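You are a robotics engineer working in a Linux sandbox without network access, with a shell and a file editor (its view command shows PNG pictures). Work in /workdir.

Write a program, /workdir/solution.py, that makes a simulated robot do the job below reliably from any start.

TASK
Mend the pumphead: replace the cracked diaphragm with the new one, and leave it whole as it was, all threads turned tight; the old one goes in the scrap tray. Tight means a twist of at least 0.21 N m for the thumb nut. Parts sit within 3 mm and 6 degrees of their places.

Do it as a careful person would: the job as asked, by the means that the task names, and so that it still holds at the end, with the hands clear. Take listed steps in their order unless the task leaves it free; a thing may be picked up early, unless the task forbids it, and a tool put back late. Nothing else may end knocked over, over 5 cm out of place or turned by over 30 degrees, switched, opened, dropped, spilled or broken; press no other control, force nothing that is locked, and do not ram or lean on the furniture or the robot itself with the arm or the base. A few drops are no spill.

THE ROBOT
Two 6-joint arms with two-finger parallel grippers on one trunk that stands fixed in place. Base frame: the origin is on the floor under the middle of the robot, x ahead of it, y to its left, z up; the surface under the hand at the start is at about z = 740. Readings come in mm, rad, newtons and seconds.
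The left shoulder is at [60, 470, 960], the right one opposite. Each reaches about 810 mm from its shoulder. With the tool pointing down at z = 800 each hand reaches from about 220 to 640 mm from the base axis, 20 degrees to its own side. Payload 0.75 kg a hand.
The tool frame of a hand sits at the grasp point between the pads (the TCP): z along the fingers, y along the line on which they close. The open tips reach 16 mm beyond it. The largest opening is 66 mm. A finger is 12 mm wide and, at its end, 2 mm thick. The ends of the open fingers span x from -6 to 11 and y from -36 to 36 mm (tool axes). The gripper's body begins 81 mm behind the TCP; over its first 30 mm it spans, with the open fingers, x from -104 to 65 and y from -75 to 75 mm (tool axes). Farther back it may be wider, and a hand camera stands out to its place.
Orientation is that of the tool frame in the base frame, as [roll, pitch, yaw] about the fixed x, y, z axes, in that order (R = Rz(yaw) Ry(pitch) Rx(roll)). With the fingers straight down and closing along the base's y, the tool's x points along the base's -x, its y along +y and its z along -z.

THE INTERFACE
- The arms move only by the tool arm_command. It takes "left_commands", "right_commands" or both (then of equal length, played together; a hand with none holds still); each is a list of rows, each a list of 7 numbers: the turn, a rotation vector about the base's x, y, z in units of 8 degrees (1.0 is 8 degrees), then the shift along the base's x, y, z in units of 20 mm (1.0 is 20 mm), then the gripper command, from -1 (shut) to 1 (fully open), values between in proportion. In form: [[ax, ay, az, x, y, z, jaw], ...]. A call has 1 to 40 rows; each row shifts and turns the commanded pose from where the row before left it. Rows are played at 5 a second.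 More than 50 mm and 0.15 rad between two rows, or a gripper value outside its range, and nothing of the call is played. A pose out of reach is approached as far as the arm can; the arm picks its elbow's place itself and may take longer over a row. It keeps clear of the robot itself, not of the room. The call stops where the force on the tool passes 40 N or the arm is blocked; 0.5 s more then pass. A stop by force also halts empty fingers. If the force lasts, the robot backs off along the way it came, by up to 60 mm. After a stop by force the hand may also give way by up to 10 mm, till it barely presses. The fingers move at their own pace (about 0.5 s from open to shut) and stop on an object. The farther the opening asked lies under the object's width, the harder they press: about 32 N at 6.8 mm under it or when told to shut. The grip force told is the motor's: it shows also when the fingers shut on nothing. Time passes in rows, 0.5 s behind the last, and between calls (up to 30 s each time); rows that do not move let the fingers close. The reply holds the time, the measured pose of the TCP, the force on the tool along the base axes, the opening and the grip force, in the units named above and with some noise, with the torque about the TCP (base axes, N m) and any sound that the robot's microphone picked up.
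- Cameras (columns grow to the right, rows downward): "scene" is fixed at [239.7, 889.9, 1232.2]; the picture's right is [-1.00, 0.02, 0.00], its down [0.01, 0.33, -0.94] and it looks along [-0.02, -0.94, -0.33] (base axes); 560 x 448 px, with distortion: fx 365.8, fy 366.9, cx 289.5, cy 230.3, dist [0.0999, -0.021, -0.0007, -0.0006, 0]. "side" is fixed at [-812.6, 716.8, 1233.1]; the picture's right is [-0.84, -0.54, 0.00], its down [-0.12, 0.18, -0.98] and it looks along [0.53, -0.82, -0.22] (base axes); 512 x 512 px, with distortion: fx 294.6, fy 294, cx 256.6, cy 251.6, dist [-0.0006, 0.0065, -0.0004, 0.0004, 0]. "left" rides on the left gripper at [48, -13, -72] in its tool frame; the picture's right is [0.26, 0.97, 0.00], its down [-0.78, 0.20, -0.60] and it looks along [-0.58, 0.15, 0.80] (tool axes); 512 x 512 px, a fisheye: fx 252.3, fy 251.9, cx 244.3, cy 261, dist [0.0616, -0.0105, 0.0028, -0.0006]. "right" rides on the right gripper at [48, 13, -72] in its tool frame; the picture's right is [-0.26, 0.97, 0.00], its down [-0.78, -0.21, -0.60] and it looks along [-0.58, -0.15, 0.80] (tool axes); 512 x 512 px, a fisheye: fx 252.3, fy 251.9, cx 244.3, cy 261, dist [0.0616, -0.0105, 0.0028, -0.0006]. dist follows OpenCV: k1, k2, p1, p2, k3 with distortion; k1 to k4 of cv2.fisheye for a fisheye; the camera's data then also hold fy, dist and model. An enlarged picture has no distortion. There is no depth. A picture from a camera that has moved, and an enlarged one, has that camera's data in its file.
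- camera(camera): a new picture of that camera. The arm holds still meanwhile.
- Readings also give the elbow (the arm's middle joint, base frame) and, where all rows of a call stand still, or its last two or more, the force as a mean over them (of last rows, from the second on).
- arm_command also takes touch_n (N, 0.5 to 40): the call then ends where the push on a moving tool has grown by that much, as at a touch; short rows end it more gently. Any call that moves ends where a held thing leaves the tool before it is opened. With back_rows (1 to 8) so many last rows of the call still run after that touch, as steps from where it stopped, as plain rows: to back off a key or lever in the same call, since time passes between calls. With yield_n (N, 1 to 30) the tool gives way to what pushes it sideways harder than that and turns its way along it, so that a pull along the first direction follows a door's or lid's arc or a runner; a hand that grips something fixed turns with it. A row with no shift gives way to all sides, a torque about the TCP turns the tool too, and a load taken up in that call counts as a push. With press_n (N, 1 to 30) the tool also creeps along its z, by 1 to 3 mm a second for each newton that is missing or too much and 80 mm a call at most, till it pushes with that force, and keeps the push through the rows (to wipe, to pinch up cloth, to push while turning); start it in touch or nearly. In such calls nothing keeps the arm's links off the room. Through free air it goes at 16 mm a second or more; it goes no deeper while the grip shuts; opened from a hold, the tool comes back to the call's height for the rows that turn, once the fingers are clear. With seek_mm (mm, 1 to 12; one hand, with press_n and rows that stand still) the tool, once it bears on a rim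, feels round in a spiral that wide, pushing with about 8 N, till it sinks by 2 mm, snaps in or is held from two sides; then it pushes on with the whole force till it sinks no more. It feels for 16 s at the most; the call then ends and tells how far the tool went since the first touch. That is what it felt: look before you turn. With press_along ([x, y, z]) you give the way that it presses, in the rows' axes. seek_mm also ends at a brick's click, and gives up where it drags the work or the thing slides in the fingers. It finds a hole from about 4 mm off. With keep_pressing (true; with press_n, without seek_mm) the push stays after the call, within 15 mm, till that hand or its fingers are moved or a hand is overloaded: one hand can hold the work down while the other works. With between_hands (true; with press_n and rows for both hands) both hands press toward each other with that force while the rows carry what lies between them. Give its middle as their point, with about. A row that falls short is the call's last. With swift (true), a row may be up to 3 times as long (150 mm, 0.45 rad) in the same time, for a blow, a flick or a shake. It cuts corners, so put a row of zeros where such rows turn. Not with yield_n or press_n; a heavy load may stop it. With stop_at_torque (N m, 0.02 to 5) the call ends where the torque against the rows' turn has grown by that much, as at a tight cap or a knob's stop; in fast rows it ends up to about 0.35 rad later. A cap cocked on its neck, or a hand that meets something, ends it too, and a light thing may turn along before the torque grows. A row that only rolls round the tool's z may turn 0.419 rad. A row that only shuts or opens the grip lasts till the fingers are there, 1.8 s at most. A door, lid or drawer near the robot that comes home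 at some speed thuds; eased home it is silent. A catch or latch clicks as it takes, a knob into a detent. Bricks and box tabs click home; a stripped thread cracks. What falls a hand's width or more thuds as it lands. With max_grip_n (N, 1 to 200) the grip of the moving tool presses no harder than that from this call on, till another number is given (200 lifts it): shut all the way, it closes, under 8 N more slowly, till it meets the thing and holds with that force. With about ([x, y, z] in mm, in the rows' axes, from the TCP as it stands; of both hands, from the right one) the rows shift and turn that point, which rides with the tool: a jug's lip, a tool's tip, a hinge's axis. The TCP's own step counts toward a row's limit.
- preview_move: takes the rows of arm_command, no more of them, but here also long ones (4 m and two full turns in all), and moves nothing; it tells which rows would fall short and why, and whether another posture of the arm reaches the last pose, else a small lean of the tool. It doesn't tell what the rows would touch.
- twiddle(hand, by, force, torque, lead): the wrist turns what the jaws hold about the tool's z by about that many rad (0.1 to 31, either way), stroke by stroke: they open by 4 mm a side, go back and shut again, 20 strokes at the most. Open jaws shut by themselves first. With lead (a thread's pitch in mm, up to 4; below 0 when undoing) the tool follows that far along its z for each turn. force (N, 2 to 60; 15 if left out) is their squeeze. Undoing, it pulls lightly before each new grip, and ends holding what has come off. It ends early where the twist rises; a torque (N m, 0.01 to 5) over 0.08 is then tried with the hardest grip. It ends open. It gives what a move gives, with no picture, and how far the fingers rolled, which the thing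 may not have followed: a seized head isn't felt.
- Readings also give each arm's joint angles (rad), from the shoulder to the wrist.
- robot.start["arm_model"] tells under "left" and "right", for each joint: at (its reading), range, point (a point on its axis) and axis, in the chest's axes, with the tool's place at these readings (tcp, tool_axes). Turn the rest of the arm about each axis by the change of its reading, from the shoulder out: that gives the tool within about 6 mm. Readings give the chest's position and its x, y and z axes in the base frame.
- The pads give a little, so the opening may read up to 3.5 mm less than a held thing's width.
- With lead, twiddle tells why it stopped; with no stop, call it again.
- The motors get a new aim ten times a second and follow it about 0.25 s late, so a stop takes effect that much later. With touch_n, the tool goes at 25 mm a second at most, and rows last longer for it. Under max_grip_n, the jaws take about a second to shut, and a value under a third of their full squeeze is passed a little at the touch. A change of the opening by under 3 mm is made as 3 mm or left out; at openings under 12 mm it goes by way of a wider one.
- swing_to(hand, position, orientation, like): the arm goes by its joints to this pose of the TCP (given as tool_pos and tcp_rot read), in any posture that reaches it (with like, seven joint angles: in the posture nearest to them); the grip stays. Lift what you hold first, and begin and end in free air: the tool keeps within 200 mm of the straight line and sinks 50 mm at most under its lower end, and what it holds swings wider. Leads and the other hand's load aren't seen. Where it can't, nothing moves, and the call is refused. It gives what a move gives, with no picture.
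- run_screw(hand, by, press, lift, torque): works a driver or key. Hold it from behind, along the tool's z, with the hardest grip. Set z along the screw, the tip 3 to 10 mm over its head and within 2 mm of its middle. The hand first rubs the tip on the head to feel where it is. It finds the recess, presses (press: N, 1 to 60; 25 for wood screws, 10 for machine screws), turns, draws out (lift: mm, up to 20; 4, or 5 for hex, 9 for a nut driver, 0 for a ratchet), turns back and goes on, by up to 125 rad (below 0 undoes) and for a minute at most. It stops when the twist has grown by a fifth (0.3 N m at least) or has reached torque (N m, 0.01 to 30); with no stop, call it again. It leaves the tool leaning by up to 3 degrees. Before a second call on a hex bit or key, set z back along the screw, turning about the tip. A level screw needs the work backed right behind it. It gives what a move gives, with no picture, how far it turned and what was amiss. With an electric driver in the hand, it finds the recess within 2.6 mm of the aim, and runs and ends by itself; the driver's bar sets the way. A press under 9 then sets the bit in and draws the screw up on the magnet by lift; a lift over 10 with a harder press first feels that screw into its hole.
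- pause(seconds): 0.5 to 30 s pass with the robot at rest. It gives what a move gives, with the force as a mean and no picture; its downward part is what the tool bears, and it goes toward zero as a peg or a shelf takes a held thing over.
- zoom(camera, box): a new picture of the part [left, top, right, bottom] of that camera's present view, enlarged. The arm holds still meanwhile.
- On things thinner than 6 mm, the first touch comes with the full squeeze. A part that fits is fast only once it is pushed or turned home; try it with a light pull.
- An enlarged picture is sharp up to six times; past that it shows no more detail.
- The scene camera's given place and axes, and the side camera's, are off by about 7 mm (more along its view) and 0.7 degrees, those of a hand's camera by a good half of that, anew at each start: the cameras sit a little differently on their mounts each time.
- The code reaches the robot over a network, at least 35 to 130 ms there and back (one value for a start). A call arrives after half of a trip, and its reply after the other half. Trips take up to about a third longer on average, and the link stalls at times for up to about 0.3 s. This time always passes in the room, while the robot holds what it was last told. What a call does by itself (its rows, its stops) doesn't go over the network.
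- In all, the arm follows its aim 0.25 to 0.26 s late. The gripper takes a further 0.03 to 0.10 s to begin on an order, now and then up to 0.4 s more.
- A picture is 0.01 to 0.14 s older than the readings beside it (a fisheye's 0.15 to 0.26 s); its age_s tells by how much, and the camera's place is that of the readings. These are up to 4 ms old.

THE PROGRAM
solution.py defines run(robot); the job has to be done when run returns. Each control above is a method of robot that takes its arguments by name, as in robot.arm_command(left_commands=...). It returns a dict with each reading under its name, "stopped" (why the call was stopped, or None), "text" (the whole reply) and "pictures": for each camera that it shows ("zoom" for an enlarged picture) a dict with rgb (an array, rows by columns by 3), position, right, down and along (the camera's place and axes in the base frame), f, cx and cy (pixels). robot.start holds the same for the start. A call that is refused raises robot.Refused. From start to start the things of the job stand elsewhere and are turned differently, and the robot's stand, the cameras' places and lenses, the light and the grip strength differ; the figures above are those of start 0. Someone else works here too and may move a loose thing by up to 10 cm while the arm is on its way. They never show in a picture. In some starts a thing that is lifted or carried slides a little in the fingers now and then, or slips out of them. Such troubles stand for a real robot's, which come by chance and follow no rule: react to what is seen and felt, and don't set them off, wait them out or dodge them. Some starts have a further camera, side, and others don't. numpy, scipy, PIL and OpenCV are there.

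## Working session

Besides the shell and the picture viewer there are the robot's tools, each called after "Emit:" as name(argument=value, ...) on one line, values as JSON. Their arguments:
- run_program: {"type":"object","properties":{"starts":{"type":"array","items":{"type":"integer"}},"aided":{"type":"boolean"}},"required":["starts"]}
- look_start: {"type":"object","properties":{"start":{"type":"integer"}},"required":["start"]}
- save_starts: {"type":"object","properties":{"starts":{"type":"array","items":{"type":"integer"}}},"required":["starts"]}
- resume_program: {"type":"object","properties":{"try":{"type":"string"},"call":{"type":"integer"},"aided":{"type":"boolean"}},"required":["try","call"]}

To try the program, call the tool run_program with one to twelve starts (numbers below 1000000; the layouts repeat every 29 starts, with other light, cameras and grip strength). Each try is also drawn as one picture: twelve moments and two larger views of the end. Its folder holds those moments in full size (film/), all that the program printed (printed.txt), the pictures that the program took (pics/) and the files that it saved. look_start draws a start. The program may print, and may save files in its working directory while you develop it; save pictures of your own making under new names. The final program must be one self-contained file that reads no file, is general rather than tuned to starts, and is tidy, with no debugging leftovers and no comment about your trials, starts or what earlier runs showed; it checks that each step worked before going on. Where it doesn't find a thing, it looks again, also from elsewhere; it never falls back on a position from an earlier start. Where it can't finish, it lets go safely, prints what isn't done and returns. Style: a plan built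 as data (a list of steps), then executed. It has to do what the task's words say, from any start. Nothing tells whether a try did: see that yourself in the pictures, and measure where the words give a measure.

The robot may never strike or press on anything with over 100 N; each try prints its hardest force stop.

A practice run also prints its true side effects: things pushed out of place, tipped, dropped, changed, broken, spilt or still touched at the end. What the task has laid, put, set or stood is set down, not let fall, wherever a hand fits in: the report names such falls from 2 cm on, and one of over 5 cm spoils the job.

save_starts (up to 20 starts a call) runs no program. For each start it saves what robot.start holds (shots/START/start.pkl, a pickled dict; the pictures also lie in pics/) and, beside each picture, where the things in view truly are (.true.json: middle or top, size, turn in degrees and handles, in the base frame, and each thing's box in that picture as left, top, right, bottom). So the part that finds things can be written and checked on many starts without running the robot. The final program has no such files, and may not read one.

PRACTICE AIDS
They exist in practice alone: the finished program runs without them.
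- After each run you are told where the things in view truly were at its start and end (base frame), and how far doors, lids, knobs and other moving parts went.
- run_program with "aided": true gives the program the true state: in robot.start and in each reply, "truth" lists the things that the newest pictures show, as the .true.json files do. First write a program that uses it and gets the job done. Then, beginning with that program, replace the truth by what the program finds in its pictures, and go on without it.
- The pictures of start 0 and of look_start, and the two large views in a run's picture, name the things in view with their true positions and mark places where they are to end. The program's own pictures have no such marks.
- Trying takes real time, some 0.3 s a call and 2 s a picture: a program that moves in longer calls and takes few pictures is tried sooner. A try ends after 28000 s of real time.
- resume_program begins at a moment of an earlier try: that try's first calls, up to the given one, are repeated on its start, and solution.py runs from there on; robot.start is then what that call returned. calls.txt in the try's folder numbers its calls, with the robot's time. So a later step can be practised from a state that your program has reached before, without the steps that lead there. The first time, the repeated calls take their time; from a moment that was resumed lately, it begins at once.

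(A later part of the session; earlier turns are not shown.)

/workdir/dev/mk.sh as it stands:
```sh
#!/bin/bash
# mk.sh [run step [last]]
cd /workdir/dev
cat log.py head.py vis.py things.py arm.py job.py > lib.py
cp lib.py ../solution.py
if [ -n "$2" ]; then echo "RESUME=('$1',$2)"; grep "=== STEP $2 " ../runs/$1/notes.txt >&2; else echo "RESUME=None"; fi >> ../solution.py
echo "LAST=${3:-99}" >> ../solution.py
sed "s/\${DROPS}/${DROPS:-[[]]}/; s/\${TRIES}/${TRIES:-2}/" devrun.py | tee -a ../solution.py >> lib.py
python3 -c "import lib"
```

```bash
cd /workdir/dev && cat vis.py; cat t61.py nt.sh tb.sh tr.py sh.py mp.py; ls ../runs | tail -30
```

```text
import numpy as np, cv2
from scipy.spatial.transform import Rotation
from scipy import ndimage
from scipy.spatial import ConvexHull


# ---------------------------------------------------------------- geometry

def unit(v):
    v = np.asarray(v, float)
    return v / np.maximum(np.linalg.norm(v, axis=-1, keepdims=True), 1e-12)


def rot(v):
    return cv2.Rodrigues(np.array(v, float))[0]


def rotvec(R):
    return Rotation.from_matrix(R[:3, :3]).as_rotvec()


def frame(p=(0, 0, 0), R=None):
    T = np.eye(4)
    T[:3, 3] = p
    if R is not None:
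        T[:3, :3] = R
    return T


def inv(T):
    return frame(-T[:3, :3].T @ T[:3, 3], T[:3, :3].T)


def apply(T, p):
    return np.asarray(p, float) @ T[:3, :3].T + T[:3, 3]


def raised(T, height):
    return frame([0, 0, height]) @ T


def spun(T, angle):
    return T @ frame(R=rot([0, 0, angle]))


def tilt(T):
    return np.degrees(np.arccos(np.clip(T[2, 2], -1, 1)))


def ramp(x, low, high):
    return np.clip((x - low) / (high - low), 0, 1)


class Picture:
    """A picture with its lens; points are given in the camera's own axes."""

    def __init__(self, data, grey=None):
        self.rgb = data["rgb"].astype(np.float32)
        self.f = np.array([data["f"], data.get("fy", data["f"])])
        self.c = np.array([data["cx"], data["cy"]]) - (0.5 if "model" in data else 0.25)
        self.told = frame(data["position"], Rotation.from_matrix(
            np.array([data["right"], data["down"], data["along"]]).T).as_matrix())
        self.angle = np.linspace(0, 1.5, 3000)
        self.fisheye = data.get("model") == "fisheye"
        if self.fisheye:
            k, a = data["dist"], self.angle
            self.radius = a * (1 + k[0] * a ** 2 + k[1] * a ** 4 + k[2] * a ** 6 + k[3] * a ** 8)
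        else:
            self.radius = np.tan(self.angle)
        self.grey = self.bench_colour() if grey is None else grey
        r, g, b = np.moveaxis(np.log(cv2.GaussianBlur(self.rgb, (0, 0), 0.7) / self.grey + 0.08), 2, 0)
        self.green = ramp(np.minimum(g - r, 1.6 * (b - r)), 0.06, 0.28)
        self.gold = ramp(g - b, 0.10, 0.45) * ramp(r - g, -0.2, -0.05)
        self.red = ramp(r - g - np.maximum(g - b, 0), 0.15, 0.5)
        self.light = (r + g + b) / 3
        self.chroma = np.maximum(np.maximum(r, g), b) - np.minimum(np.minimum(r, g), b)
        dark = ramp(-self.light, 0.35, 0.8)
        self.cues = np.dstack([self.green, self.gold, self.red, self.light, dark]).astype(np.float32)

    def bench_colour(self):
        pixels = self.rgb[::4, ::4].reshape(-1, 3)
        top = pixels.max(1)
        plain = (top > 70) & (top < 250) & (np.ptp(pixels, axis=1) < 0.2 * top)
        return np.median(pixels[plain], 0) if plain.sum() > 50 else np.full(3, 170, np.float32)

    def shows(self, uv):
        inside = ((uv > 3) & (uv < np.array(self.rgb.shape[1::-1]) - 4)).all(-1)
        if self.fisheye:
            inside &= np.linalg.norm((uv - self.c) / self.f, axis=-1) < 1.1
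        return inside

    def project(self, p):
        r = np.maximum(np.hypot(p[..., 0], p[..., 1]), 1e-9)
        scale = np.interp(np.arctan2(r, p[..., 2]), self.angle, self.radius) / r
        return p[..., :2] * scale[..., None] * self.f + self.c

    def rays(self, uv):
        q = (np.asarray(uv, float) - self.c) / self.f
        r = np.maximum(np.linalg.norm(q, axis=-1), 1e-9)
        a = np.interp(r, self.radius, self.angle)
        return np.concatenate([q * (np.sin(a) / r)[..., None], np.cos(a)[..., None]], -1)


def sample(image, uv):
    uv = np.asarray(uv, np.float32)
    flat = uv.reshape(len(uv), -1, 2)
    out = cv2.remap(image, flat[..., 0], flat[..., 1], cv2.INTER_LINEAR, borderMode=cv2.BORDER_CONSTANT)
    return out.reshape(uv.shape[:-1] + image.shape[2:])


# ---------------------------------------------------------------- solids

class Box:
    def __init__(self, paint, x, y, z, outline=True):
        self.paint, self.outline = paint, outline
        self.lo, self.hi = np.array([x, y, z], float).T

    def moved(self, by):
        return Box(self.paint, *np.c_[self.lo + by, self.hi + by], self.outline)

    def distance(self, p):
        return np.linalg.norm(np.maximum(np.maximum(self.lo - p, p - self.hi), 0), axis=-1)

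    def hit(self, eye, rays):
        with np.errstate(divide="ignore", invalid="ignore"):
            a, b = (self.lo - eye) / rays, (self.hi - eye) / rays
        near, far = np.minimum(a, b).max(1), np.maximum(a, b).min(1)
        return np.where((near < far) & (near > 0), near, np.inf)

    def edges(self, eye, step):
        out = []
        for k in range(3):
            i, j = (k + 1) % 3, (k + 2) % 3
            n = int((self.hi[k] - self.lo[k]) / step)
            for a in (self.lo[i], self.hi[i]):
                for b in (self.lo[j], self.hi[j]):
                    row = np.zeros((n, 6))
                    row[:, k] = np.linspace(self.lo[k], self.hi[k], n + 2)[1:-1]
                    row[:, i], row[:, j], row[:, 3 + k] = a, b, 1
                    out.append(row)
        return np.vstack(out)


class Drum:
    """A cylinder along z (axis 2) or y (axis 1)."""

    def __init__(self, paint, middle, radius, span, axis=2, outline=True):
        self.paint, self.outline = paint, outline
        self.middle, self.radius, self.span, self.axis = np.array(middle, float), radius, span, axis
        self.plane = [k for k in range(3) if k != axis]

    def moved(self, by):
        return Drum(self.paint, self.middle + by[self.plane], self.radius, self.span + by[self.axis], self.axis, self.outline)

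    def distance(self, p):
        out = np.linalg.norm(p[..., self.plane] - self.middle, axis=-1) - self.radius
        beyond = np.maximum(self.span[0] - p[..., self.axis], p[..., self.axis] - self.span[1])
        return np.hypot(np.maximum(out, 0), np.maximum(beyond, 0))

    def hit(self, eye, rays):
        o, d = eye[self.plane] - self.middle, rays[:, self.plane]
        a, b = (d * d).sum(1) + 1e-12, d @ o
        with np.errstate(divide="ignore", invalid="ignore"):
            root = np.sqrt(b * b - a * (o @ o - self.radius ** 2))
            ends = (np.array(self.span)[:, None] - eye[self.axis]) / rays[:, self.axis]
        near = np.maximum((-b - root) / a, ends.min(0))
        far = np.minimum((-b + root) / a, ends.max(0))
        return np.where((near < far) & (near > 0), near, np.inf)

    def edges(self, eye, step):
        def points(angle, height, along):
            row = np.zeros((len(angle), 6))
            row[:, self.plane] = self.middle + self.radius * np.c_[np.cos(angle), np.sin(angle)]
            row[:, self.axis] = height
            if along:
                row[:, 3 + self.axis] = 1
            else:
                row[:, np.add(self.plane, 3)] = np.c_[-np.sin(angle), np.cos(angle)]
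            return row

        ring = np.linspace(0, 2 * np.pi, max(12, int(2 * np.pi * self.radius / step)), endpoint=False)
        length = self.span[1] - self.span[0]
        out = [points(ring, h, False) for h in (self.span if length > 0.5 else self.span[1:])]
        o = eye[self.plane] - self.middle
        if np.hypot(*o) > self.radius:
            heights = np.linspace(*self.span, int(length / step) + 2)[1:-1]
            for side in (-1, 1):
                angle = np.arctan2(o[1], o[0]) + side * np.arccos(self.radius / np.hypot(*o))
                out.append(points(np.full(len(heights), angle), heights, True))
        return np.vstack(out)


class Wedge:
    """The convex solid between two four-cornered ends."""

    def __init__(self, paint, corners, outline=True):
        self.paint, self.outline, self.corners = paint, outline, np.array(corners, float)
        self.planes = ConvexHull(self.corners).equations

    def hit(self, eye, rays):
        rate = rays @ self.planes[:, :3].T
        with np.errstate(divide="ignore", invalid="ignore"):
            t = -(self.planes[:, :3] @ eye + self.planes[:, 3]) / rate
        near, far = np.where(rate < 0, t, -np.inf).max(1), np.where(rate > 0, t, np.inf).min(1)
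        return np.where((near < far) & (near > 0), near, np.inf)

    def edges(self, eye, step):
        out = []
        for k in range(4):
            for a, b in (self.corners[[k, k + 4]], self.corners[[k, (k + 1) % 4]]):
                n = min(int(3 * np.linalg.norm(b - a) / step), 30)
                out.append(np.c_[np.linspace(a, b, n + 2)[1:-1], np.tile(unit(b - a), (n, 1))])
        return np.vstack(out)


def cast(scene, rays):
    """Depth and paint of the first solid on each ray; scene lists (solids, pose in the camera)."""
    depth, paint = np.full(len(rays), np.inf), np.zeros(len(rays), int)
    for solids, T in scene:
        eye, local = inv(T)[:3, 3], rays @ T[:3, :3]
        for solid in solids:
            t = solid.hit(eye, local)
            paint[t < depth] = solid.paint
            depth = np.minimum(t, depth)
    return depth, paint


# A paint is what it adds to each cue of a picture: green, gold, red, light and dark.
BENCH, GREEN, LETTERS, GOLD, GOLD_TOP, RED, WHITE, WHITE_TOP, STEEL, DARK, FINGER = range(11)
CUE = np.zeros((11, 5))
CUE[[GREEN, LETTERS], 0] = CUE[[GOLD, GOLD_TOP], 1] = CUE[RED, 2] = CUE[DARK, 4] = 1
CUE[[LETTERS, GOLD_TOP, WHITE, WHITE_TOP], 3] = 2, 4, 5, 13


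def outline(pic, solids, T, others=(), step=2.5):
    """Visible edge points of the solids, their normals in the picture and the cue that changes across them."""
    eye = inv(T)[:3, 3]
    each = [s.edges(eye, step) if s.outline else np.zeros((0, 6)) for s in solids]
    owner = np.repeat(np.arange(len(each)), [len(e) for e in each])
    edges = np.vstack(each)
    p = apply(T, edges[:, :3])
    uv = pic.project(p)
    along = unit(pic.project(apply(T, edges[:, :3] + 0.1 * edges[:, 3:])) - uv)
    normal = np.c_[-along[:, 1], along[:, 0]]
    scene = [(solids, T), *others]
    distance = np.linalg.norm(p, axis=1)
    offsets = np.array([0, -0.5, 0.5, -2.5, 2.5])[:, None, None]
    depth, paint = (v.reshape(5, -1) for v in cast(scene, pic.rays(uv + offsets * normal).reshape(-1, 3)))
    cue = CUE[paint[2]] - CUE[paint[1]]
    cue[np.abs(cue[:, :3]).sum(1) > 0, 3:] = 0
    steady = (CUE[paint[1], :3] == CUE[paint[3], :3]).all(1) & (CUE[paint[2], :3] == CUE[paint[4], :3]).all(1)
    keep = pic.shows(uv) & (depth[0] > distance - 0.7) & cue.any(1) & steady & (paint != FINGER).all(0)
    return edges[keep, :3], normal[keep], cue[keep], owner[keep]


def match(pic, uv, normal, cue, reach, either_way):
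    """How far along its normal each edge point's edge lies in the picture, and whether it was found."""
    s = np.arange(-reach - 3, reach + 3.01, 0.5)
    line = uv[:, None] + s[None, :, None] * normal[:, None]
    profile = (sample(pic.cues, line) * cue[:, None]).sum(2)
    rise = ndimage.gaussian_filter1d(profile, 2.0, axis=1, order=1) * 7 * pic.shows(line)
    rise = np.where(either_way & (cue[:, 3:4] != 0), np.abs(rise), rise)
    peaks = (rise >= ndimage.maximum_filter1d(rise, 3, axis=1)) & (np.abs(s) <= reach)
    best = (np.minimum(rise, 0.8) * peaks * np.exp(-0.5 * (s / reach) ** 2)).argmax(1).clip(4, len(s) - 5)
    rows = np.arange(len(uv))
    colours = sample(pic.rgb, line)
    change = colours[rows, best + 4] - colours[rows, best - 4]
    slope = ndimage.gaussian_filter1d((colours * change[:, None]).sum(2), 1.4, axis=1, order=1)
    near = np.abs(np.arange(len(s)) - best[:, None]) <= 3
    top = np.where(near, slope, -np.inf).argmax(1)
    a, b, c = slope[rows, top - 1], slope[rows, top], slope[rows, top + 1]
    shift = s[top] + 0.25 * np.clip((a - c) / np.minimum(a - 2 * b + c, -1e-9), -1, 1)
    return shift, (rise[rows, best] > 0.2) & peaks[rows, best]


def motion(x):
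    return frame(x[:3], rot(x[3:]))


def twist(T):
    return np.r_[T[:3, 3], rotvec(T)]


class Fit:
    """The pose in the camera at which the solids' edges lie on those of the picture."""

    def __init__(self, pic, solids, guess, spread, others=(), reaches=(10, 6, 4, 2.5, 2), prior=None, either_way=False):
        T, prior = guess, guess if prior is None else prior
        stiffness = np.diag(1 / np.r_[spread[:3], np.radians(spread[3:])] ** 2)
        self.pose, self.share, self.count = T, 0.0, 0
        for reach in reaches:
            points, normal, cue, owner = outline(pic, solids, T, others)
            if len(points) < 8:
                return
            uv = pic.project(apply(T, points))
            shift, found = match(pic, uv, normal, cue, reach, either_way)
            seen = uv + shift[:, None] * normal
            for scale in (reach / 2, reach / 3, reach / 4):
                uv = pic.project(apply(T, points))
                miss = ((seen - uv) * normal).sum(1)
                J = np.array([((pic.project(apply(T @ motion(d), points)) - uv) * normal).sum(1)
                              for d in np.eye(6) * 1e-4]).T / 1e-4
                weight = found / (1 + (miss / scale) ** 2) ** 2 / (2 * scale) ** 2
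                self.information = J.T @ (J * weight[:, None])
                T = T @ motion(np.linalg.solve(self.information + stiffness,
                                               J.T @ (weight * miss) - stiffness @ twist(inv(prior) @ T)))
        good = found & (np.abs(miss) < 1.0)
        burnt_out = ~good & (sample(pic.rgb, np.stack([uv - 2 * normal, uv + 2 * normal], 1)) > 247).all((1, 2))
        self.pose, self.share, self.count = T, good.mean() / (1 - 0.7 * burnt_out.mean()), good.sum()
        self.points, self.seen, self.normal, self.good, self.owner, self.miss = points, seen, normal, good, owner, miss  # dev

    def trust(self, mm, rad):
        """The matrix that weighs a deviation from this pose, which is no surer than so many mm and rad."""
        spread = 9 * np.linalg.inv(self.information + 1e-6 * np.eye(6)) + np.diag([mm] * 3 + [rad] * 3) ** 2
        return np.linalg.cholesky(np.linalg.inv(spread)).T


def best_fit(fits):
    return max(fits, key=lambda fit: fit.share ** 2 * fit.count)
from mp import *
import glob,os,time
ims=[]
def clearance(P,t,O):
    q=(P-(np.array(t['centre'])-O)*[1,1,0])@rot(UP*np.radians(t['yaw']+90)); x=q[:,0]+96.5
    front=(q[:,2]-1.96*x)/2.2
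    return np.max([front,np.abs(q[:,1])-210,q[:,2]-265],0).min()
for run in sys.argv[1:]:
    job=job_of(run,1); L=[pickle.load(open(f'/workdir/runs/{run}/log.pkl','rb'))]; O=ORIGIN[0]
    leaf=[t for t in L[0][3]['truth'] if t['name']=='leaflet'] or [t for e in load(run) if isinstance(e[3],dict) for t in e[3].get('truth') or [] if t['name']=='leaflet'][:1]
    gap = PUMP[0].distance(np.insert(GRID, 2, 8, axis=-1))
    unknown = ~job.bare & (GRID @ job.arms[0].base[:2, 0] > 0) & (gap > 30)
    unknown &= TRAY.solids[0].distance(apply(inv(job.tray), np.insert(GRID, 2, 8, axis=-1))) > 20
    t0=time.time(); job.heights=easels(unknown,job.arms[0].base[:3,0])
    for arm in job.arms: arm.headroom = np.maximum(ndimage.maximum_filter(job.heights, 53) + 35, TRAVEL_HEIGHT)
    try: job.share_out()
    except Trouble as e: print(e)
    out=[]
    for p in job.parts.values():
        if p.berth is not None and leaf:
            arm,g=job.choose(p,[p.arm]); T=p.berth@g; S=p.seat@g
            h=arm.headroom[cell(np.linspace(S[:3,3],T[:3,3]))].max(); A,B=arm.aloft(S,h),arm.aloft(T,h)
            pts=np.vstack([hand_points(66),apply(inv(g),np.insert(p.footprint(),2,0,axis=1))])
            way=min(clearance(apply(frame(A[:3,3]*(1-s)+B[:3,3]*s,R[:3,:3]),pts),leaf[0],O) for s in np.linspace(0,1,20) for R in(A,B))
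            out.append(f"{p.name[:5]}:{arm.side[0]}{np.rint(p.berth[:3,3]).astype(int)} c{job.cost(arm,T,p):.0f} {clearance(apply(T,hand_points(66)),leaf[0],O):.0f}/{way:.0f} h{h:.0f}")
    new=job.parts['new diaphragm']; c=job.choose(new,job.arms)
    if leaf: out.append(f"new c{job.cost(c[0],new.place@c[1],new):.0f} {clearance(apply(new.place@c[1],hand_points(66)),leaf[0],O):.0f}")
    print(run,round(time.time()-t0),' | '.join(out).replace('  ',' '))
#!/bin/bash
# nt.sh run [from [to]]
grep -v '^ *[~^]*$' /workdir/runs/$1/notes.txt | grep -v '^    [a-z]' | grep -v Traceback | sed 's/  */ /g; s/\[ /[/g; s/File "solution.py", //' | awk -v a=${2:-0} -v b=${3:-99999} '{ if ($1 ~ /^[0-9]+$/) n=$1; if (n>=a && n<=b) print }' | cut -c1-${W:-190}
#!/bin/bash
# tb.sh run [lines before] [after]: context of troubles
grep -v '^ *[~^]*$' /workdir/runs/$1/notes.txt | grep -v '^    [a-z]' | grep -v Traceback | grep -v 'stop_at_torque.*torque' | sed -E 's/  +/ /g; s/\[ /[/g; s/np.float64//g; s/([0-9]\.[0-9])[0-9]+/\1/g' | awk '/File "solution/{f=f" "$NF; next} /Trouble:/{print "TROUBLE" f " : " substr($0,20,50); f=""; next} {print}' | grep -B${2:-3} -A${3:-0} TROUBLE | cut -c1-${W:-150}
import sys
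from util import *
L=load(sys.argv[1]); last={}
for e in L:
    if isinstance(e[3],dict):
        for t in e[3].get('truth') or []:
            if any(a in t['name'] for a in sys.argv[2:]) and 'centre' in t:
                v=(tuple(t['centre']),t['yaw'],t['tilt'])
                if last.get(t['name'])!=v: print(e[0],t['name'],v); last[t['name']]=v
import sys
from util import *
L,K=looks(sys.argv[1]); ns=[int(x) for x in sys.argv[3:]]
box={'c':(140,150,400,410),'f':(0,0,512,512),'m':(80,80,440,440)}[sys.argv[2]]
ims=[]
for k in K:
    if k[0] in ns:
        im=k[-1]['rgb'][box[1]:box[3],box[0]:box[2]].copy(); cv2.putText(im,str(k[0]),(3,14),0,.45,(255,255,0),1); ims.append(im)
tile(ims,min(3,len(ims)),500)
import sys,pickle,types
from util import *
import lib
from lib import *
def job_of(run,step):
    st=pickle.load(open(f'/workdir/runs/{run}/state{step}.pkl','rb'))
    job=Job(types.SimpleNamespace(start=st['start'],Refused=KeyError)); restore(job,st); return job
def draw(job,extra=()):
    im=np.dstack([job.bare*150+40]*3).astype(np.uint8); im[job.heights>0]=(40,40,110)
    for a,c in zip(job.arms,((255,120,0),(0,160,255))):
        r=np.linalg.norm(GRID-a.shoulder[:2],axis=2); im[np.abs(r-592)<1.5]=c
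    x=apply(inv(job.arms[0].base),np.insert(GRID,2,0,axis=2))[...,0]; im[np.abs(x-188)<1.3]=(255,0,255)
    for p in job.parts.values():
        if p.place is not None: im[cell(apply(p.place,np.insert(p.footprint(),2,11,axis=1)))]=(255,0,0)
    for p,T in extra: im[cell(apply(T,np.insert(p.footprint(),2,11,axis=1)))]=(0,140,0)
    return im[::-1,::-1][70:290]
if __name__=='__main__':
    tile([draw(job_of(*a.split(':'))) for a in sys.argv[1:]],2,720)
024_start9
025_start9
026_start13
026_start20
027_start13
027_start14
027_start15
027_start16
027_start18
027_start2
027_start20
027_start7
028_start13
028_start15
028_start19
028_start21
028_start22
028_start23
028_start24
028_start25
028_start27
028_start28
029_start19
030_start19
031_start10
031_start23
031_start3
031_start4
031_start6
031_start8
```

```bash
cd /workdir/dev && TRIES=5 DROPS='[[2,4,6,8],[3,5,7,9],[6,7,10,11],[4,5,10,2]]' ./mk.sh && time python3 t61.py 028_start28 028_start23 027_start20 2>&1 | tail -20
```

```text
028_start28 3 motor:r[ -90 -180  0] c4 160/153 h192 | outer:l[-90 100  0] c8 160/153 h192 | head :l[270 280  0] c5 61/33 h310 | valve:l[270 280 16] c5 61/33 h310 | new c0 112
Traceback (most recent call last):
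  File "/workdir/dev/t61.py", line 9, in <module>
    job=job_of(run,1); L=[pickle.load(open(f'/workdir/runs/{run}/log.pkl','rb'))]; O=ORIGIN[0]
  File "/workdir/dev/mp.py", line 6, in job_of
    st=pickle.load(open(f'/workdir/runs/{run}/state{step}.pkl','rb'))
                   ~~~~^^^^^^^^^^^^^^^^^^^^^^^^^^^^^^^^^^^^^^^^^^^^^
FileNotFoundError: [Errno 2] No such file or directory: '/workdir/runs/028_start23/state1.pkl'
real	0m3.946s
user	0m3.909s
sys	0m0.121s
```

Emit:
run_program(starts=[23,3,4,6,8,10], aided=true)

```text
start 23: the program ran to its end; ended at 738 s after 383 calls; force stops 0; side effects: dp nut1 on the floor; picture: runs/032_start23/film.png
truly, at the start (base frame, mm): new diaphragm middle [318.0, 309.0, 752.0], turned -92.0 degrees; valve plate middle [382.0, 70.0, 844.0], turned -90.0 degrees; head cover middle [382.0, 70.0, 862.0], turned -90.0 degrees; thumb nut middle [382.0, 109.0, 878.0], turned -90.0 degrees; thumb nut middle [382.0, 31.0, 878.0], turned -90.0 degrees; scrap tray top [392.0, -165.0, 744.0], turned 90.0 degrees; spare pump middle [382.0, 30.0, 810.0], turned -90.0 degrees; spares block middle [382.0, 240.0, 748.0], turned -90.0 degrees; scrap tray middle [392.0, -165.0, 752.0], turned -90.0 degrees; blue plug middle [403.0, 399.0, 746.0], turned 90.0 degrees; blue plug middle [403.0, 446.0, 746.0], turned 90.0 degrees; blue lead middle [309.0, 423.0, 743.0]; blue plug middle [403.0, 494.0, 746.0], turned 90.0 degrees; cold pack middle [352.0, -340.0, 748.0], turned -95.0 degrees; blue lead middle [309.0, 518.0, 743.0]; blue plug middle [403.0, 541.0, 746.0], turned 90.0 degrees
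truly, at the end (base frame, mm): new diaphragm middle [318.0, 309.0, 752.0], turned -92.0 degrees; valve plate middle [382.0, 70.0, 844.0], turned -90.0 degrees; head cover middle [382.0, 70.0, 862.0], turned -90.0 degrees; thumb nut middle [382.0, 109.0, 878.0], turned -90.0 degrees; thumb nut middle [-1212.0, 3508.0, 8.0], turned -111.0 degrees; scrap tray top [392.0, -165.0, 744.0], turned 90.0 degrees; blue lead middle [309.0, 423.0, 743.0]; cold pack middle [352.0, -340.0, 748.0], turned -95.0 degrees; blue plug middle [403.0, 399.0, 746.0], turned 90.0 degrees; blue plug middle [403.0, 446.0, 746.0], turned 90.0 degrees; brown mailer left inner wall middle [369.0, -456.0, 741.0], turned to 0.0 degrees (shut 90.0, open 0.0); brown mailer left wall top middle [369.0, -490.0, 741.0], turned to 0.0 degrees (shut 90.0, open 0.0); blue plug middle [403.0, 494.0, 746.0], turned 90.0 degrees; blue lead middle [309.0, 518.0, 743.0]; sample case middle [462.0, -340.0, 749.0], turned -86.0 degrees; brown mailer left outer wall middle [369.0, -525.0, 741.0], turned to -0.0 degrees (shut 90.0, open 0.0)
truly, parts that move: brown mailer left inner wall turns from 90 (shut) to 0 (open) degrees: 0 at the start, 0 to 0 on the way, 0 at the end; brown mailer left wall top turns from 90 (shut) to 0 (open) degrees: 0 at the start, 0 to 0 on the way, 0 at the end; brown mailer left outer wall turns from 90 (shut) to 0 (open) degrees: -0 at the start, -0 to -0 on the way, -0 at the end; brown mailer left front ear turns from 90 (shut) to 0 (open) degrees: -0 at the start, -0 to -0 on the way, -0 at the end; brown mailer left back ear turns from 90 (shut) to 0 (open) degrees: 0 at the start, 0 to 0 on the way, 0 at the end; brown mailer front wall turns from 90 (shut) to 0 (open)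 degrees: 0 at the start, 0 to 0 on the way, 0 at the end; brown mailer left lid wing turns from 90 (shut) to 0 (open) degrees: 0 at the start, 0 to 0 on the way, 0 at the end
T unscrew motor-side nut: motor-side nut is not in sight.
T unscrew motor-side nut: motor-side nut is not in sight.
T unscrew motor-side nut: motor-side nut is not in sight.
T unscrew motor-side nut: motor-side nut is not in sight.
GAVE UP unscrew motor-side nut

start 3: the program ran to its end; ended at 2039 s after 1109 calls; force stops 0; side effects: none; picture: runs/032_start3/film.png
truly, at the start (base frame, mm): new diaphragm middle [329.0, 176.0, 753.0], turned -49.0 degrees; valve plate middle [432.0, 70.0, 844.0], turned -90.0 degrees; head cover middle [432.0, 70.0, 862.0], turned -90.0 degrees; thumb nut middle [432.0, 109.0, 878.0], turned -90.0 degrees; thumb nut middle [432.0, 31.0, 878.0], turned -90.0 degrees; scrap tray top [442.0, -165.0, 744.0], turned 90.0 degrees; spare pump middle [432.0, 30.0, 810.0], turned -90.0 degrees; scrap tray middle [442.0, -165.0, 752.0], turned -90.0 degrees; spares block middle [408.0, 190.0, 748.0], turned -80.0 degrees; cold pack middle [402.0, -340.0, 748.0], turned -95.0 degrees
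truly, at the end (base frame, mm): new diaphragm middle [432.0, 70.0, 833.0], turned -121.0 degrees; valve plate middle [433.0, 69.0, 844.0], turned -90.0 degrees; head cover middle [433.0, 69.0, 862.0], turned -90.0 degrees; thumb nut middle [323.0, 11.0, 748.0], turned -2.0 degrees; thumb nut middle [513.0, 259.0, 748.0], turned -173.0 degrees; cracked diaphragm middle [443.0, -165.0, 756.0], turned 13.0 degrees; scrap tray top [442.0, -165.0, 744.0], turned 90.0 degrees; blue lead middle [358.0, 423.0, 743.0]; cold pack middle [402.0, -340.0, 748.0], turned -95.0 degrees; brown mailer left inner wall middle [420.0, -456.0, 741.0], turned to 0.0 degrees (shut 90.0, open 0.0); blue plug middle [453.0, 400.0, 746.0], turned 90.0 degrees; blue lead middle [358.0, 518.0, 743.0]; blue plug middle [453.0, 446.0, 746.0], turned 90.0 degrees; brown mailer left wall top middle [420.0, -490.0, 741.0], turned to 0.0 degrees (shut 90.0, open 0.0); brown mailer left front ear middle [331.0, -534.0, 741.0], turned to -0.0 degrees (shut 90.0, open 0.0); blue plug middle [453.0, 495.0, 746.0], turned 90.0 degrees
truly, parts that move: brown mailer left inner wall turns from 90 (shut) to 0 (open) degrees: 0 at the start, 0 to 0 on the way, 0 at the end; brown mailer left wall top turns from 90 (shut) to 0 (open) degrees: 0 at the start, 0 to 0 on the way, 0 at the end; brown mailer left front ear turns from 90 (shut) to 0 (open) degrees: -0 at the start, -0 to -0 on the way, -0 at the end; brown mailer left outer wall turns from 90 (shut) to 0 (open) degrees: -0 at the start, -0 to -0 on the way, -0 at the end; brown mailer left back ear turns from 90 (shut) to 0 (open) degrees: 0 at the start, 0 to 0 on the way, 0 at the end; brown mailer front wall turns from 90 (shut) to 0 (open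) degrees: 0 at the start, 0 to 0 on the way, 0 at the end
T unscrew outer nut: stopped in row 31 (left hand): held thing left tool.
T screw on outer nut: outer nut is not where it was.
T screw on outer nut: outer nut is not where it was.
T screw on outer nut: outer nut is not where it was.
T screw on outer nut: right arm fell short.
GAVE UP screw on outer nut

start 4: the program ran to its end; ended at 879 s after 458 calls; force stops 0; side effects: dp nut0 on the floor; picture: runs/032_start4/film.png
truly, at the start (base frame, mm): new diaphragm middle [315.0, 222.0, 752.0], turned 144.0 degrees; valve plate middle [432.0, 120.0, 844.0], turned -90.0 degrees; head cover middle [432.0, 120.0, 862.0], turned -90.0 degrees; thumb nut middle [432.0, 159.0, 878.0], turned -90.0 degrees; thumb nut middle [432.0, 81.0, 878.0], turned -90.0 degrees; scrap tray top [442.0, -115.0, 744.0], turned 90.0 degrees; spares block middle [432.0, 290.0, 748.0], turned -90.0 degrees; spare pump middle [432.0, 80.0, 810.0], turned -90.0 degrees; blue plug middle [453.0, 450.0, 746.0], turned 90.0 degrees; blue lead middle [358.0, 473.0, 743.0]; scrap tray middle [442.0, -115.0, 752.0], turned -90.0 degrees; blue plug middle [453.0, 496.0, 746.0], turned 90.0 degrees; leaflet middle [706.0, 226.0, 873.0], turned -93.0 degrees; blue plug middle [453.0, 545.0, 746.0], turned 90.0 degrees; cold pack middle [402.0, -290.0, 748.0], turned -95.0 degrees; blue lead middle [358.0, 568.0, 743.0]
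truly, at the end (base frame, mm): new diaphragm middle [315.0, 222.0, 752.0], turned 144.0 degrees; valve plate middle [432.0, 120.0, 844.0], turned -90.0 degrees; head cover middle [432.0, 120.0, 862.0], turned -90.0 degrees; thumb nut middle [-708.0, 492.0, 15.0], turned 48.0 degrees; thumb nut middle [533.0, 208.0, 748.0], turned -143.0 degrees; scrap tray top [442.0, -115.0, 744.0], turned 90.0 degrees; blue lead middle [358.0, 473.0, 743.0]; brown mailer left front ear middle [331.0, -484.0, 741.0], turned to -0.0 degrees (shut 90.0, open 0.0); brown mailer left inner wall middle [420.0, -406.0, 741.0], turned to 0.0 degrees (shut 90.0, open 0.0); brown mailer left wall top middle [420.0, -440.0, 741.0], turned to 0.0 degrees (shut 90.0, open 0.0); cold pack middle [402.0, -290.0, 748.0], turned -95.0 degrees; brown mailer left outer wall middle [420.0, -475.0, 741.0], turned to -0.0 degrees (shut 90.0, open 0.0); blue plug middle [453.0, 450.0, 746.0], turned 90.0 degrees; spares block middle [432.0, 290.0, 748.0], turned -90.0 degrees; blue plug middle [453.0, 496.0, 746.0], turned 90.0 degrees; blue lead middle [358.0, 568.0, 743.0]
truly, parts that move: brown mailer left front ear turns from 90 (shut) to 0 (open) degrees: -0 at the start, -0 to -0 on the way, -0 at the end; brown mailer left inner wall turns from 90 (shut) to 0 (open) degrees: 0 at the start, 0 to 0 on the way, 0 at the end; brown mailer left wall top turns from 90 (shut) to 0 (open) degrees: 0 at the start, 0 to 0 on the way, 0 at the end; brown mailer left outer wall turns from 90 (shut) to 0 (open) degrees: -0 at the start, -0 to -0 on the way, -0 at the end; brown mailer left back ear turns from 90 (shut) to 0 (open) degrees: 0 at the start, 0 to 0 on the way, 0 at the end; brown mailer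 front wall turns from 90 (shut) to 0 (open) degrees: 0 at the start, 0 to 0 on the way, 0 at the end; brown mailer back wall turns from 90 (shut) to 0 (open) degrees: -0 at the start, -0 to -0 on the way, -0 at the end; brown mailer left lid wing turns from 90 (shut) to 0 (open) degrees: 0 at the start, 0 to 0 on the way, 0 at the end
T unscrew outer nut: outer nut is not in sight.
T unscrew outer nut: outer nut is not in sight.
T unscrew outer nut: outer nut is not in sight.
T unscrew outer nut: outer nut is not in sight.
GAVE UP unscrew outer nut

start 6: the program ran to its end; ended at 785 s after 375 calls; force stops 0; side effects: dp nut1 on the floor; picture: runs/032_start6/film.png
truly, at the start (base frame, mm): new diaphragm middle [345.0, 211.0, 752.0], turned 17.0 degrees; valve plate middle [382.0, -30.0, 844.0], turned -90.0 degrees; head cover middle [382.0, -30.0, 862.0], turned -90.0 degrees; thumb nut middle [382.0, 9.0, 878.0], turned -90.0 degrees; thumb nut middle [382.0, -69.0, 878.0], turned -90.0 degrees; scrap tray top [392.0, -265.0, 744.0], turned 90.0 degrees; scrap tray middle [392.0, -265.0, 752.0], turned -90.0 degrees; leaflet middle [586.0, -127.0, 873.0], turned -92.0 degrees; spare pump middle [382.0, -70.0, 810.0], turned -90.0 degrees; sample case middle [462.0, -440.0, 749.0], turned -86.0 degrees; cold pack middle [352.0, -440.0, 748.0], turned -95.0 degrees; spares block middle [382.0, 140.0, 748.0], turned -90.0 degrees; brown mailer left inner wall middle [369.0, -556.0, 741.0], turned to 0.0 degrees (shut 90.0, open 0.0); blue lead middle [309.0, 323.0, 743.0]; blue plug middle [403.0, 299.0, 746.0], turned 90.0 degrees
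truly, at the end (base frame, mm): new diaphragm middle [345.0, 211.0, 752.0], turned 17.0 degrees; valve plate middle [382.0, -30.0, 844.0], turned -90.0 degrees; head cover middle [382.0, -30.0, 862.0], turned -90.0 degrees; thumb nut middle [382.0, 9.0, 878.0], turned -90.0 degrees; thumb nut middle [853.0, -881.0, 8.0], turned 23.0 degrees; scrap tray top [392.0, -265.0, 744.0], turned 90.0 degrees; cold pack middle [352.0, -440.0, 748.0], turned -95.0 degrees; blue lead middle [309.0, 418.0, 743.0]; blue plug middle [403.0, 394.0, 746.0], turned 90.0 degrees; blue plug middle [403.0, 441.0, 746.0], turned 90.0 degrees; blue plug middle [403.0, 346.0, 746.0], turned 90.0 degrees; blue lead middle [309.0, 323.0, 743.0]; blue plug middle [403.0, 488.0, 746.0], turned 90.0 degrees; blue plug middle [403.0, 299.0, 746.0], turned 90.0 degrees; sample case middle [462.0, -440.0, 749.0], turned -86.0 degrees; scrap tray middle [392.0, -265.0, 752.0], turned -90.0 degrees
truly, parts that move: brown mailer left inner wall turns from 90 (shut) to 0 (open) degrees: 0 at the start, 0 to 0 on the way, 0 at the end; brown mailer left wall top turns from 90 (shut) to 0 (open) degrees: 0 at the start, 0 to 0 on the way, 0 at the end; brown mailer left outer wall turns from 90 (shut) to 0 (open) degrees: -0 at the start, -0 to -0 on the way, -0 at the end; brown mailer left front ear turns from 90 (shut) to 0 (open) degrees: -0 at the start, -0 to -0 on the way, -0 at the end; brown mailer left back ear turns from 90 (shut) to 0 (open) degrees: 0 at the start, 0 to 0 on the way, 0 at the end
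T unscrew motor-side nut: motor-side nut is not in sight.
T unscrew motor-side nut: motor-side nut is not in sight.
T unscrew motor-side nut: motor-side nut is not in sight.
T unscrew motor-side nut: motor-side nut is not in sight.
GAVE UP unscrew motor-side nut

start 8: the program ran to its end; ended at 1900 s after 1005 calls; force stops 0; side effects: dp nut0 on the floor; dp plate was dropped, not set down; dp nut1 was dropped, not set down; dp nut0 was dropped, not set down; dp cover was dropped, not set down; picture: runs/032_start8/film.png
truly, at the start (base frame, mm): new diaphragm middle [324.0, -96.0, 752.0], turned -101.0 degrees; valve plate middle [432.0, -30.0, 844.0], turned -90.0 degrees; head cover middle [432.0, -30.0, 862.0], turned -90.0 degrees; thumb nut middle [432.0, 9.0, 878.0], turned -90.0 degrees; thumb nut middle [432.0, -69.0, 878.0], turned -90.0 degrees; scrap tray top [442.0, -265.0, 744.0], turned 90.0 degrees; spare pump middle [432.0, -70.0, 810.0], turned -90.0 degrees; spares block middle [432.0, 140.0, 748.0], turned -90.0 degrees; scrap tray middle [442.0, -265.0, 752.0], turned -90.0 degrees; blue plug middle [453.0, 299.0, 746.0], turned 90.0 degrees; leaflet middle [678.0, -34.0, 873.0], turned -90.0 degrees; blue lead middle [359.0, 323.0, 743.0]; blue plug middle [453.0, 346.0, 746.0], turned 90.0 degrees; cold pack middle [402.0, -440.0, 748.0], turned -95.0 degrees
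truly, at the end (base frame, mm): valve plate middle [433.0, -29.0, 844.0], turned -90.0 degrees; head cover middle [433.0, -29.0, 862.0], turned -90.0 degrees; thumb nut middle [421.0, 298.0, 8.0], turned -47.0 degrees; thumb nut middle [554.0, 43.0, 748.0], turned 141.0 degrees; cracked diaphragm middle [445.0, -264.0, 756.0], turned 105.0 degrees; scrap tray top [442.0, -265.0, 744.0], turned 90.0 degrees; blue lead middle [359.0, 418.0, 743.0]; cold pack middle [402.0, -440.0, 748.0], turned -95.0 degrees; blue lead middle [359.0, 323.0, 743.0]; blue plug middle [453.0, 394.0, 746.0], turned 90.0 degrees; blue plug middle [453.0, 441.0, 746.0], turned 90.0 degrees; blue plug middle [453.0, 346.0, 746.0], turned 90.0 degrees; blue plug middle [453.0, 488.0, 746.0], turned 90.0 degrees; blue plug middle [453.0, 299.0, 746.0], turned 90.0 degrees; scrap tray middle [442.0, -265.0, 752.0], turned -90.0 degrees; sample case middle [512.0, -440.0, 749.0], turned -86.0 degrees
truly, parts that move: brown mailer left inner wall turns from 90 (shut) to 0 (open) degrees: 0 at the start, 0 to 0 on the way, 0 at the end; brown mailer left wall top turns from 90 (shut) to 0 (open) degrees: 0 at the start, 0 to 0 on the way, 0 at the end; brown mailer left front ear turns from 90 (shut) to 0 (open) degrees: -0 at the start, -0 to -0 on the way, -0 at the end; brown mailer left outer wall turns from 90 (shut) to 0 (open) degrees: -0 at the start, -0 to -0 on the way, -0 at the end; brown mailer left back ear turns from 90 (shut) to 0 (open) degrees: 0 at the start, 0 to 0 on the way, 0 at the end
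T put in new diaphragm: new diaphragm is not where it was.
T screw on outer nut: outer nut is not in sight.
T screw on outer nut: outer nut is not in sight.
T screw on outer nut: outer nut is not in sight.
T screw on outer nut: outer nut is not in sight.
GAVE UP screw on outer nut

start 10: the program ran to its end; ended at 825 s after 487 calls; force stops 0; side effects: dp old was dropped, not set down; picture: runs/032_start10/film.png
truly, at the start (base frame, mm): new diaphragm middle [286.0, 183.0, 752.0], turned -173.0 degrees; valve plate middle [382.0, 120.0, 844.0], turned -90.0 degrees; head cover middle [382.0, 120.0, 862.0], turned -90.0 degrees; thumb nut middle [382.0, 159.0, 878.0], turned -90.0 degrees; thumb nut middle [382.0, 81.0, 878.0], turned -90.0 degrees; scrap tray top [392.0, -115.0, 744.0], turned 90.0 degrees; spare pump middle [382.0, 80.0, 810.0], turned -90.0 degrees; scrap tray middle [392.0, -115.0, 752.0], turned -90.0 degrees; cold pack middle [352.0, -290.0, 748.0], turned -95.0 degrees; spares block middle [382.0, 290.0, 748.0], turned -90.0 degrees; sample case middle [462.0, -290.0, 749.0], turned -86.0 degrees; blue plug middle [403.0, 449.0, 746.0], turned 90.0 degrees; blue lead middle [309.0, 473.0, 743.0]; blue plug middle [403.0, 496.0, 746.0], turned 90.0 degrees
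truly, at the end (base frame, mm): new diaphragm middle [286.0, 183.0, 752.0], turned -173.0 degrees; valve plate middle [505.0, 338.0, 750.0], turned -60.0 degrees; head cover middle [512.0, 170.0, 748.0], turned -90.0 degrees; thumb nut middle [384.0, 368.0, 748.0], turned -150.0 degrees; thumb nut middle [263.0, -41.0, 748.0], turned -162.0 degrees; cracked diaphragm middle [699.0, -49.0, 752.0], turned -177.0 degrees; scrap tray top [392.0, -121.0, 744.0], turned 85.0 degrees; brown mailer left inner wall middle [369.0, -406.0, 741.0], turned to 0.0 degrees (shut 90.0, open 0.0); brown mailer left wall top middle [369.0, -440.0, 741.0], turned to 0.0 degrees (shut 90.0, open 0.0); blue lead middle [309.0, 473.0, 743.0]; blue plug middle [403.0, 449.0, 746.0], turned 90.0 degrees; brown mailer left outer wall middle [369.0, -475.0, 741.0], turned to -0.0 degrees (shut 90.0, open 0.0); cold pack middle [352.0, -290.0, 748.0], turned -95.0 degrees; brown mailer left front ear middle [280.0, -484.0, 741.0], turned to -0.0 degrees (shut 90.0, open 0.0); spares block middle [382.0, 290.0, 748.0], turned -90.0 degrees; blue plug middle [403.0, 496.0, 746.0], turned 90.0 degrees
truly, parts that move: brown mailer left inner wall turns from 90 (shut) to 0 (open) degrees: 0 at the start, 0 to 0 on the way, 0 at the end; brown mailer left wall top turns from 90 (shut) to 0 (open) degrees: 0 at the start, 0 to 0 on the way, 0 at the end; brown mailer left outer wall turns from 90 (shut) to 0 (open) degrees: -0 at the start, -0 to -0 on the way, -0 at the end; brown mailer left front ear turns from 90 (shut) to 0 (open) degrees: -0 at the start, -0 to -0 on the way, -0 at the end; brown mailer left back ear turns from 90 (shut) to 0 (open) degrees: 0 at the start, 0 to 0 on the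 way, 0 at the end; brown mailer front wall turns from 90 (shut) to 0 (open) degrees: 0 at the start, 0 to 0 on the way, 0 at the end
T scrap cracked diaphragm: no hand can get at cracked diaphragm.
T scrap cracked diaphragm: no hand can get at cracked diaphragm.
T scrap cracked diaphragm: no hand can get at cracked diaphragm.
T scrap cracked diaphragm: no hand can get at cracked diaphragm.
GAVE UP scrap cracked diaphragm
```

```bash
cd /workdir/dev && cat util.py; grep -l "left the tool" ../runs/*/notes.txt; W=170 ./tb.sh 032_start3 6 4 | head -120
```

```text
import pickle,cv2,numpy as np,glob
from PIL import Image
def load(run):
    run=sorted(glob.glob(f'/workdir/runs/{run}'))[-1]
    f=open(glob.glob(run+'/**/log.pkl',recursive=True)[0],'rb'); L=[]
    while True:
        try: e=pickle.load(f)
        except Exception: break
        if isinstance(e[3],dict):
            for p in e[3].get('pictures',{}).values(): p['rgb']=cv2.imdecode(p.pop('png'),1)
        L.append(e)
    return L
def tile(ims,cols,sz=None,out='/tmp/m.png'):
    ims=[np.clip(i,0,255).astype(np.uint8) for i in ims]
    ims=[i if i.ndim==3 else np.dstack([i]*3) for i in ims]
    if sz: ims=[cv2.resize(i,None,fx=sz/max(i.shape[:2]),fy=sz/max(i.shape[:2]),interpolation=cv2.INTER_AREA if sz<max(i.shape[:2]) else cv2.INTER_CUBIC) for i in ims]
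    h=max(i.shape[0] for i in ims); w=max(i.shape[1] for i in ims); rows=-(-len(ims)//cols)
    W=np.zeros((rows*h,cols*w,3),np.uint8)
    for k,i in enumerate(ims): W[k//cols*h:k//cols*h+i.shape[0],k%cols*w:k%cols*w+i.shape[1]]=i
    Image.fromarray(W).save(out)
def looks(run):
    L=load(run); pics={e[0]:list(e[3]['pictures'].values())[0] for e in L if e[1]=='camera'}
    return L,[(e[0],*e[3],pics[e[0]]) for e in L if e[1]=='look']
../runs/008_start2/notes.txt
../runs/009_start2/notes.txt
../runs/015_start17/notes.txt
../runs/022_start0/notes.txt
../runs/022_start3/notes.txt
../runs/022_start5/notes.txt
../runs/023_start2/notes.txt
../runs/023_start6/notes.txt
../runs/024_start15/notes.txt
../runs/024_start26/notes.txt
../runs/024_start9/notes.txt
../runs/027_start13/notes.txt
../runs/027_start15/notes.txt
../runs/028_start15/notes.txt
../runs/028_start19/notes.txt
../runs/028_start27/notes.txt
../runs/028_start28/notes.txt
../runs/030_start19/notes.txt
../runs/032_start3/notes.txt
239 sight outer nut 0.8 75 [-0.0 39.2 136.5] 0.1 true [0 39 145] y26 t0 [81 189 8] y-173 t0
246 held outer nut 0.8 0.9 60 [0.0 0.1 0.3 0.9 0.0 -0. ] at [1.8 37.4 140.8] 1.4 true [2 37 150] y-14 t1 [81 189 8] y-173 t0
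246 pull 3.9 [2.1 -1.7 10.8] [2.6, -1.2, -0.5]
250 held outer nut 0.9 0.8 63 [-0.0 0.2 0.1 -0.8 -0.0 0. ] at [1.8 36.6 161.8] 0.6 true [2 37 171] y-14 t1 [81 189 8] y-173 t0
251 spot outer nut left 1.7 False [-130. 20. 0. 0. 0. 30.]
252 >> arm_command {} stopped in row 31 (left hand): the held thing left the tool; the commanded pose is now the measured one []
TROUBLE move follow send play :  stopped in row 31 (left hand): the held thing lef
262 check pump 0.8 421 [-0.4 -0.0 0.2 -0.2 0.0 -0.0]
265 seen outer nut 0.8 84 [-127.8 17.5 9.6] 5.2 0.0
268 again outer nut 0.7 78 [-127.9 18.0 10.0] 4.5
280 examine outer nut False [(169, 2), (125, 1)] true [-129 19 8] y163 t0 [81 189 8] y-173 t0
--
362 sight cracked diaphragm 0.9 108 [-0.6 -0. 79.8] 0.1 true [0 0 93] y-90 t0
365 sight cracked diaphragm 0.8 93 [-0.4 -0.1 80.6] 0.4 true [0 0 93] y-90 t0
382 sight cracked diaphragm 0.8 72 [-0.3 -0.4 81.1] 0.5 true [0 0 94] y-89 t0
385 held cracked diaphragm 0.9 0.9 84 [0.0 0.0 0.7 0.6 -0.1 -0. ] at [-0.1 2. 100.7] 0.3 true [0 2 113] y-88 t0
386 TEST DROP cracked diaphragm [15.3 -115.9 162.5]
387 >> arm_command {'max_grip_n': 200} None ['heard: thud']
TROUBLE carry_out scrap dropping :  TEST
397 check pump 0.9 223 [-0.5 0.4 0.3 0.0 1.0 -0.0]
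402 seen cracked diaphragm 0.8 75 [168.7 -88.5 9.4 ] 3.5 0.0
405 again cracked diaphragm 0.8 75 [167.5 -89.3 10.5] 4.3
421 examine cracked diaphragm False [(89, 3), (166, 5)] true [167 -89 12] y125 t180
--
560 === STEP 7 put in new diaphragm 942 48
560 choose new diaphragm 1.2 ('left', 0, (1.5)) [-97.6 106.6 1.9]
566 sight new diaphragm 0.9 120 [-98.1 106.8 3.4] 28.8 true [-103 106 13] y-49 t28
569 sight new diaphragm 0.8 105 [-98.1 106.8 2.9] 28.8 true [-103 106 13] y-49 t28
584 held new diaphragm 0.7 0.8 72 [0.0 -0.1 -0.4 0.1 -0.1 0. ] at [-97.1 107.2 24.5] 28.9 true [-102 106 36] y-48 t29
585 TEST DROP new diaphragm [-10.3 9.5 164.4]
TROUBLE carry_out put_in dropping :  TEST
597 check pump 0.9 227 [0.0 0.5 0.9 0.0 1. 0.0]
600 at seat? new diaphragm 0.3 43 [-1.7 1.7 84.4] 8.4 true [-5 11 103] y34 t0
603 seen new diaphragm 0.8 105 [-4.7 11.1 102.0] 1.3 0.0
606 again new diaphragm 0.8 111 [-4.9 11.1 102.1] 0.4
--
741 choose outer nut 2.7 ('left', 0, (-0.0)) [-128.9 18.2 -0.9]
745 sight outer nut 0.9 87 [-128.9 18.3 -1.8] 1.4 true [-129 19 8] y163 t0 [81 189 8] y-173 t0
748 sight outer nut 0.9 88 [-129.0 18.6 -0.8] 1.5 true [-129 19 8] y163 t0 [81 189 8] y-173 t0
756 held outer nut 0.5 0.8 56 [0.0 -0.1 0.6 -0.2 -0. -0. ] at [-126.5 16.1 15.5] 1.1 true [-127 16 25] y163 t0 [81 189 8] y-173 t0
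757 TEST DROP outer nut [-89.6 22.6 172.3]
758 >> arm_command {'max_grip_n': 200} None ['heard: thud']
TROUBLE carry_out screw_on stand_on_stud dropping :  TEST
769 check pump 0.8 418 [-0.2 -0.0 -0.0 0.4 0.8 0. ]
772 seen outer nut 0.8 72 [-52.1 71.1 10.0] 3.2 0.0
775 again outer nut 0.8 72 [-52.7 71.7 11.8] 3.5
787 examine outer nut False [(86, 93), (72, 5)] true [-52 72 14] y160 t153 [81 189 8] y-173 t0
--
800 again outer nut 0.7 67 [-52.7 71.4 11.3] 3.6
812 examine outer nut False [(78, 1), (65, 1)] true [-53 72 14] y162 t153 [81 189 8] y-173 t0
812 choose outer nut inf None [-52.7 71.1 0.1]
812 choose outer nut 15.0 ('left', 28, (0.1)) [-52.7 71.1 0.1]
816 sight outer nut 0.5 47 [-49.6 71.0 -1.6] 1.1 true [-53 72 14] y162 t153 [81 189 8] y-173 t0
819 sight outer nut 0.3 27 [-48.4 69.8 -2.2] 1.5 true [-53 72 14] y162 t153 [81 189 8] y-173 t0
TROUBLE fetch pick sight require :  the outer nut is not where it was
828 check pump 0.8 419 [-0.1 -0.1 -0.1 0.3 0.8 -0. ]
831 at seat? outer nut 0.0 4 [3.0 37.6 138.3] 1.4 true [-53 72 14] y162 t153 [81 189 8] y-173 t0
834 seen outer nut 0.8 73 [-52.8 71.3 11.3] 4.3 0.0
837 again outer nut 0.7 68 [-53.0 71.4 10.9] 3.5
--
982 down 4 [-110.6 -59.9 -5.9] [-0.4, 0.7, -1.4]
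983 down 6.5 [-110.1 -58.9 -6.2 ] [0.1, 0.3, -1.3]
987 sight outer nut 0.6 52 [-110.4 -59.0 -7.3] 0.0 true [-110 -60 9] y-171 t179 [81 189 8] y-173 t0
987 choose outer nut inf None [-110.4 -59.0 -7.3]
987 choose outer nut 20.3 ('left', 38, (-0.2)) [-110.4 -59.0 -7.3]
994 sight outer nut 0.0 0 [-110.4 -59.0 -7.3] 0.0 true [-136 -147 8] y-169 t180 [81 189 8] y-173 t0
TROUBLE fetch pick sight require :  the outer nut is not where it was
1003 check pump 0.9 428 [-0.1 0.1 0.2 0.4 0.7 -0.0]
1006 seen outer nut 0.8 100 [-136. -147.7 7.9] 0.4 0.0
1012 again outer nut 0.8 87 [-136.0 -145.9 7.2] 2.8
1028 examine outer nut False [(149, 2), (213, 1)] true [-136 -147 8] y-169 t180 [81 189 8] y-173 t0
1028 choose outer nut 20.9 ('right', 38, (0.5)) [-135.1 -146.7 -3.5]
1032 sight outer nut 0.3 29 [-136.7 -146.6 -0.2] 1.1 true [-136 -147 8] y-169 t180 [81 189 8] y-173 t0
TROUBLE fetch pick sight require :  the outer nut is not where it was
1040 check pump 0.9 427 [-0.1 -0.2 -0.1 0.5 0.7 -0.0]
1045 seen outer nut 0.8 91 [-135.9 -145.7 7.1] 1.2 0.0
1048 again outer nut 0.8 89 [-135.6 -146.0 6.6] 0.2
1064 examine outer nut True [(204, 1), (139, 1)] true [-136 -147 8] y-169 t180 [81 189 8] y-173 t0
1064 choose outer nut 15.3 ('right', 28, (0.3)) [-134.7 -146.1 -3.0]
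1068 sight outer nut 0.6 48 [-136.9 -147.1 -1.0] 0.8 true [-136 -147 8] y-169 t180 [81 189 8] y-173 t0
1071 sight outer nut 0.7 56 [-136.5 -147.2 -0.7] 0.8 true [-136 -147 8] y-169 t180 [81 189 8] y-173 t0
1080 held outer nut 0.5 0.7 57 [-0.1 -0.4 0.6 -9.3 0.0 -0. ] at [-135.9 -144.6 22.5] 10.1 true [-136 -146 31] y-168 t180 [81 189 8] y-173 t0
1083 >> arm_command {} None ['right hand out of reach, approached as far as the arm can: row 36 (row 36: joint 4 at its end (1 is at the shoulder); short by 5.0 mm and 0.
TROUBLE move follow send play :  the right arm fell short
1088 spot outer nut right 3.2 False [-110. -60. 0. 0. 0. -15.]
1091 held outer nut 0.4 0.6 52 [0. 0.1 -3.0 1.5 -0.0 0. ] at [-110.3 -59.7 45.7 ] 1.5 true [-110 -60 57] y-2 t169 [81 189 8] y-173 t0
1095 held outer nut 0.6 0.6 51 at [-109.6 -60.7 16.9] 0.2 true [-109 -61 28] y-2 t170 [81 189 8] y-173 t0
1098 held outer nut 0.5 0.6 47 [0.1 0.2 3.3 14.2 -0.0 0. ] at [-108.8 -57.3 11.1] 14.4 true [-109 -60 19] y-2 t170 [81 189 8] y-173 t0
```

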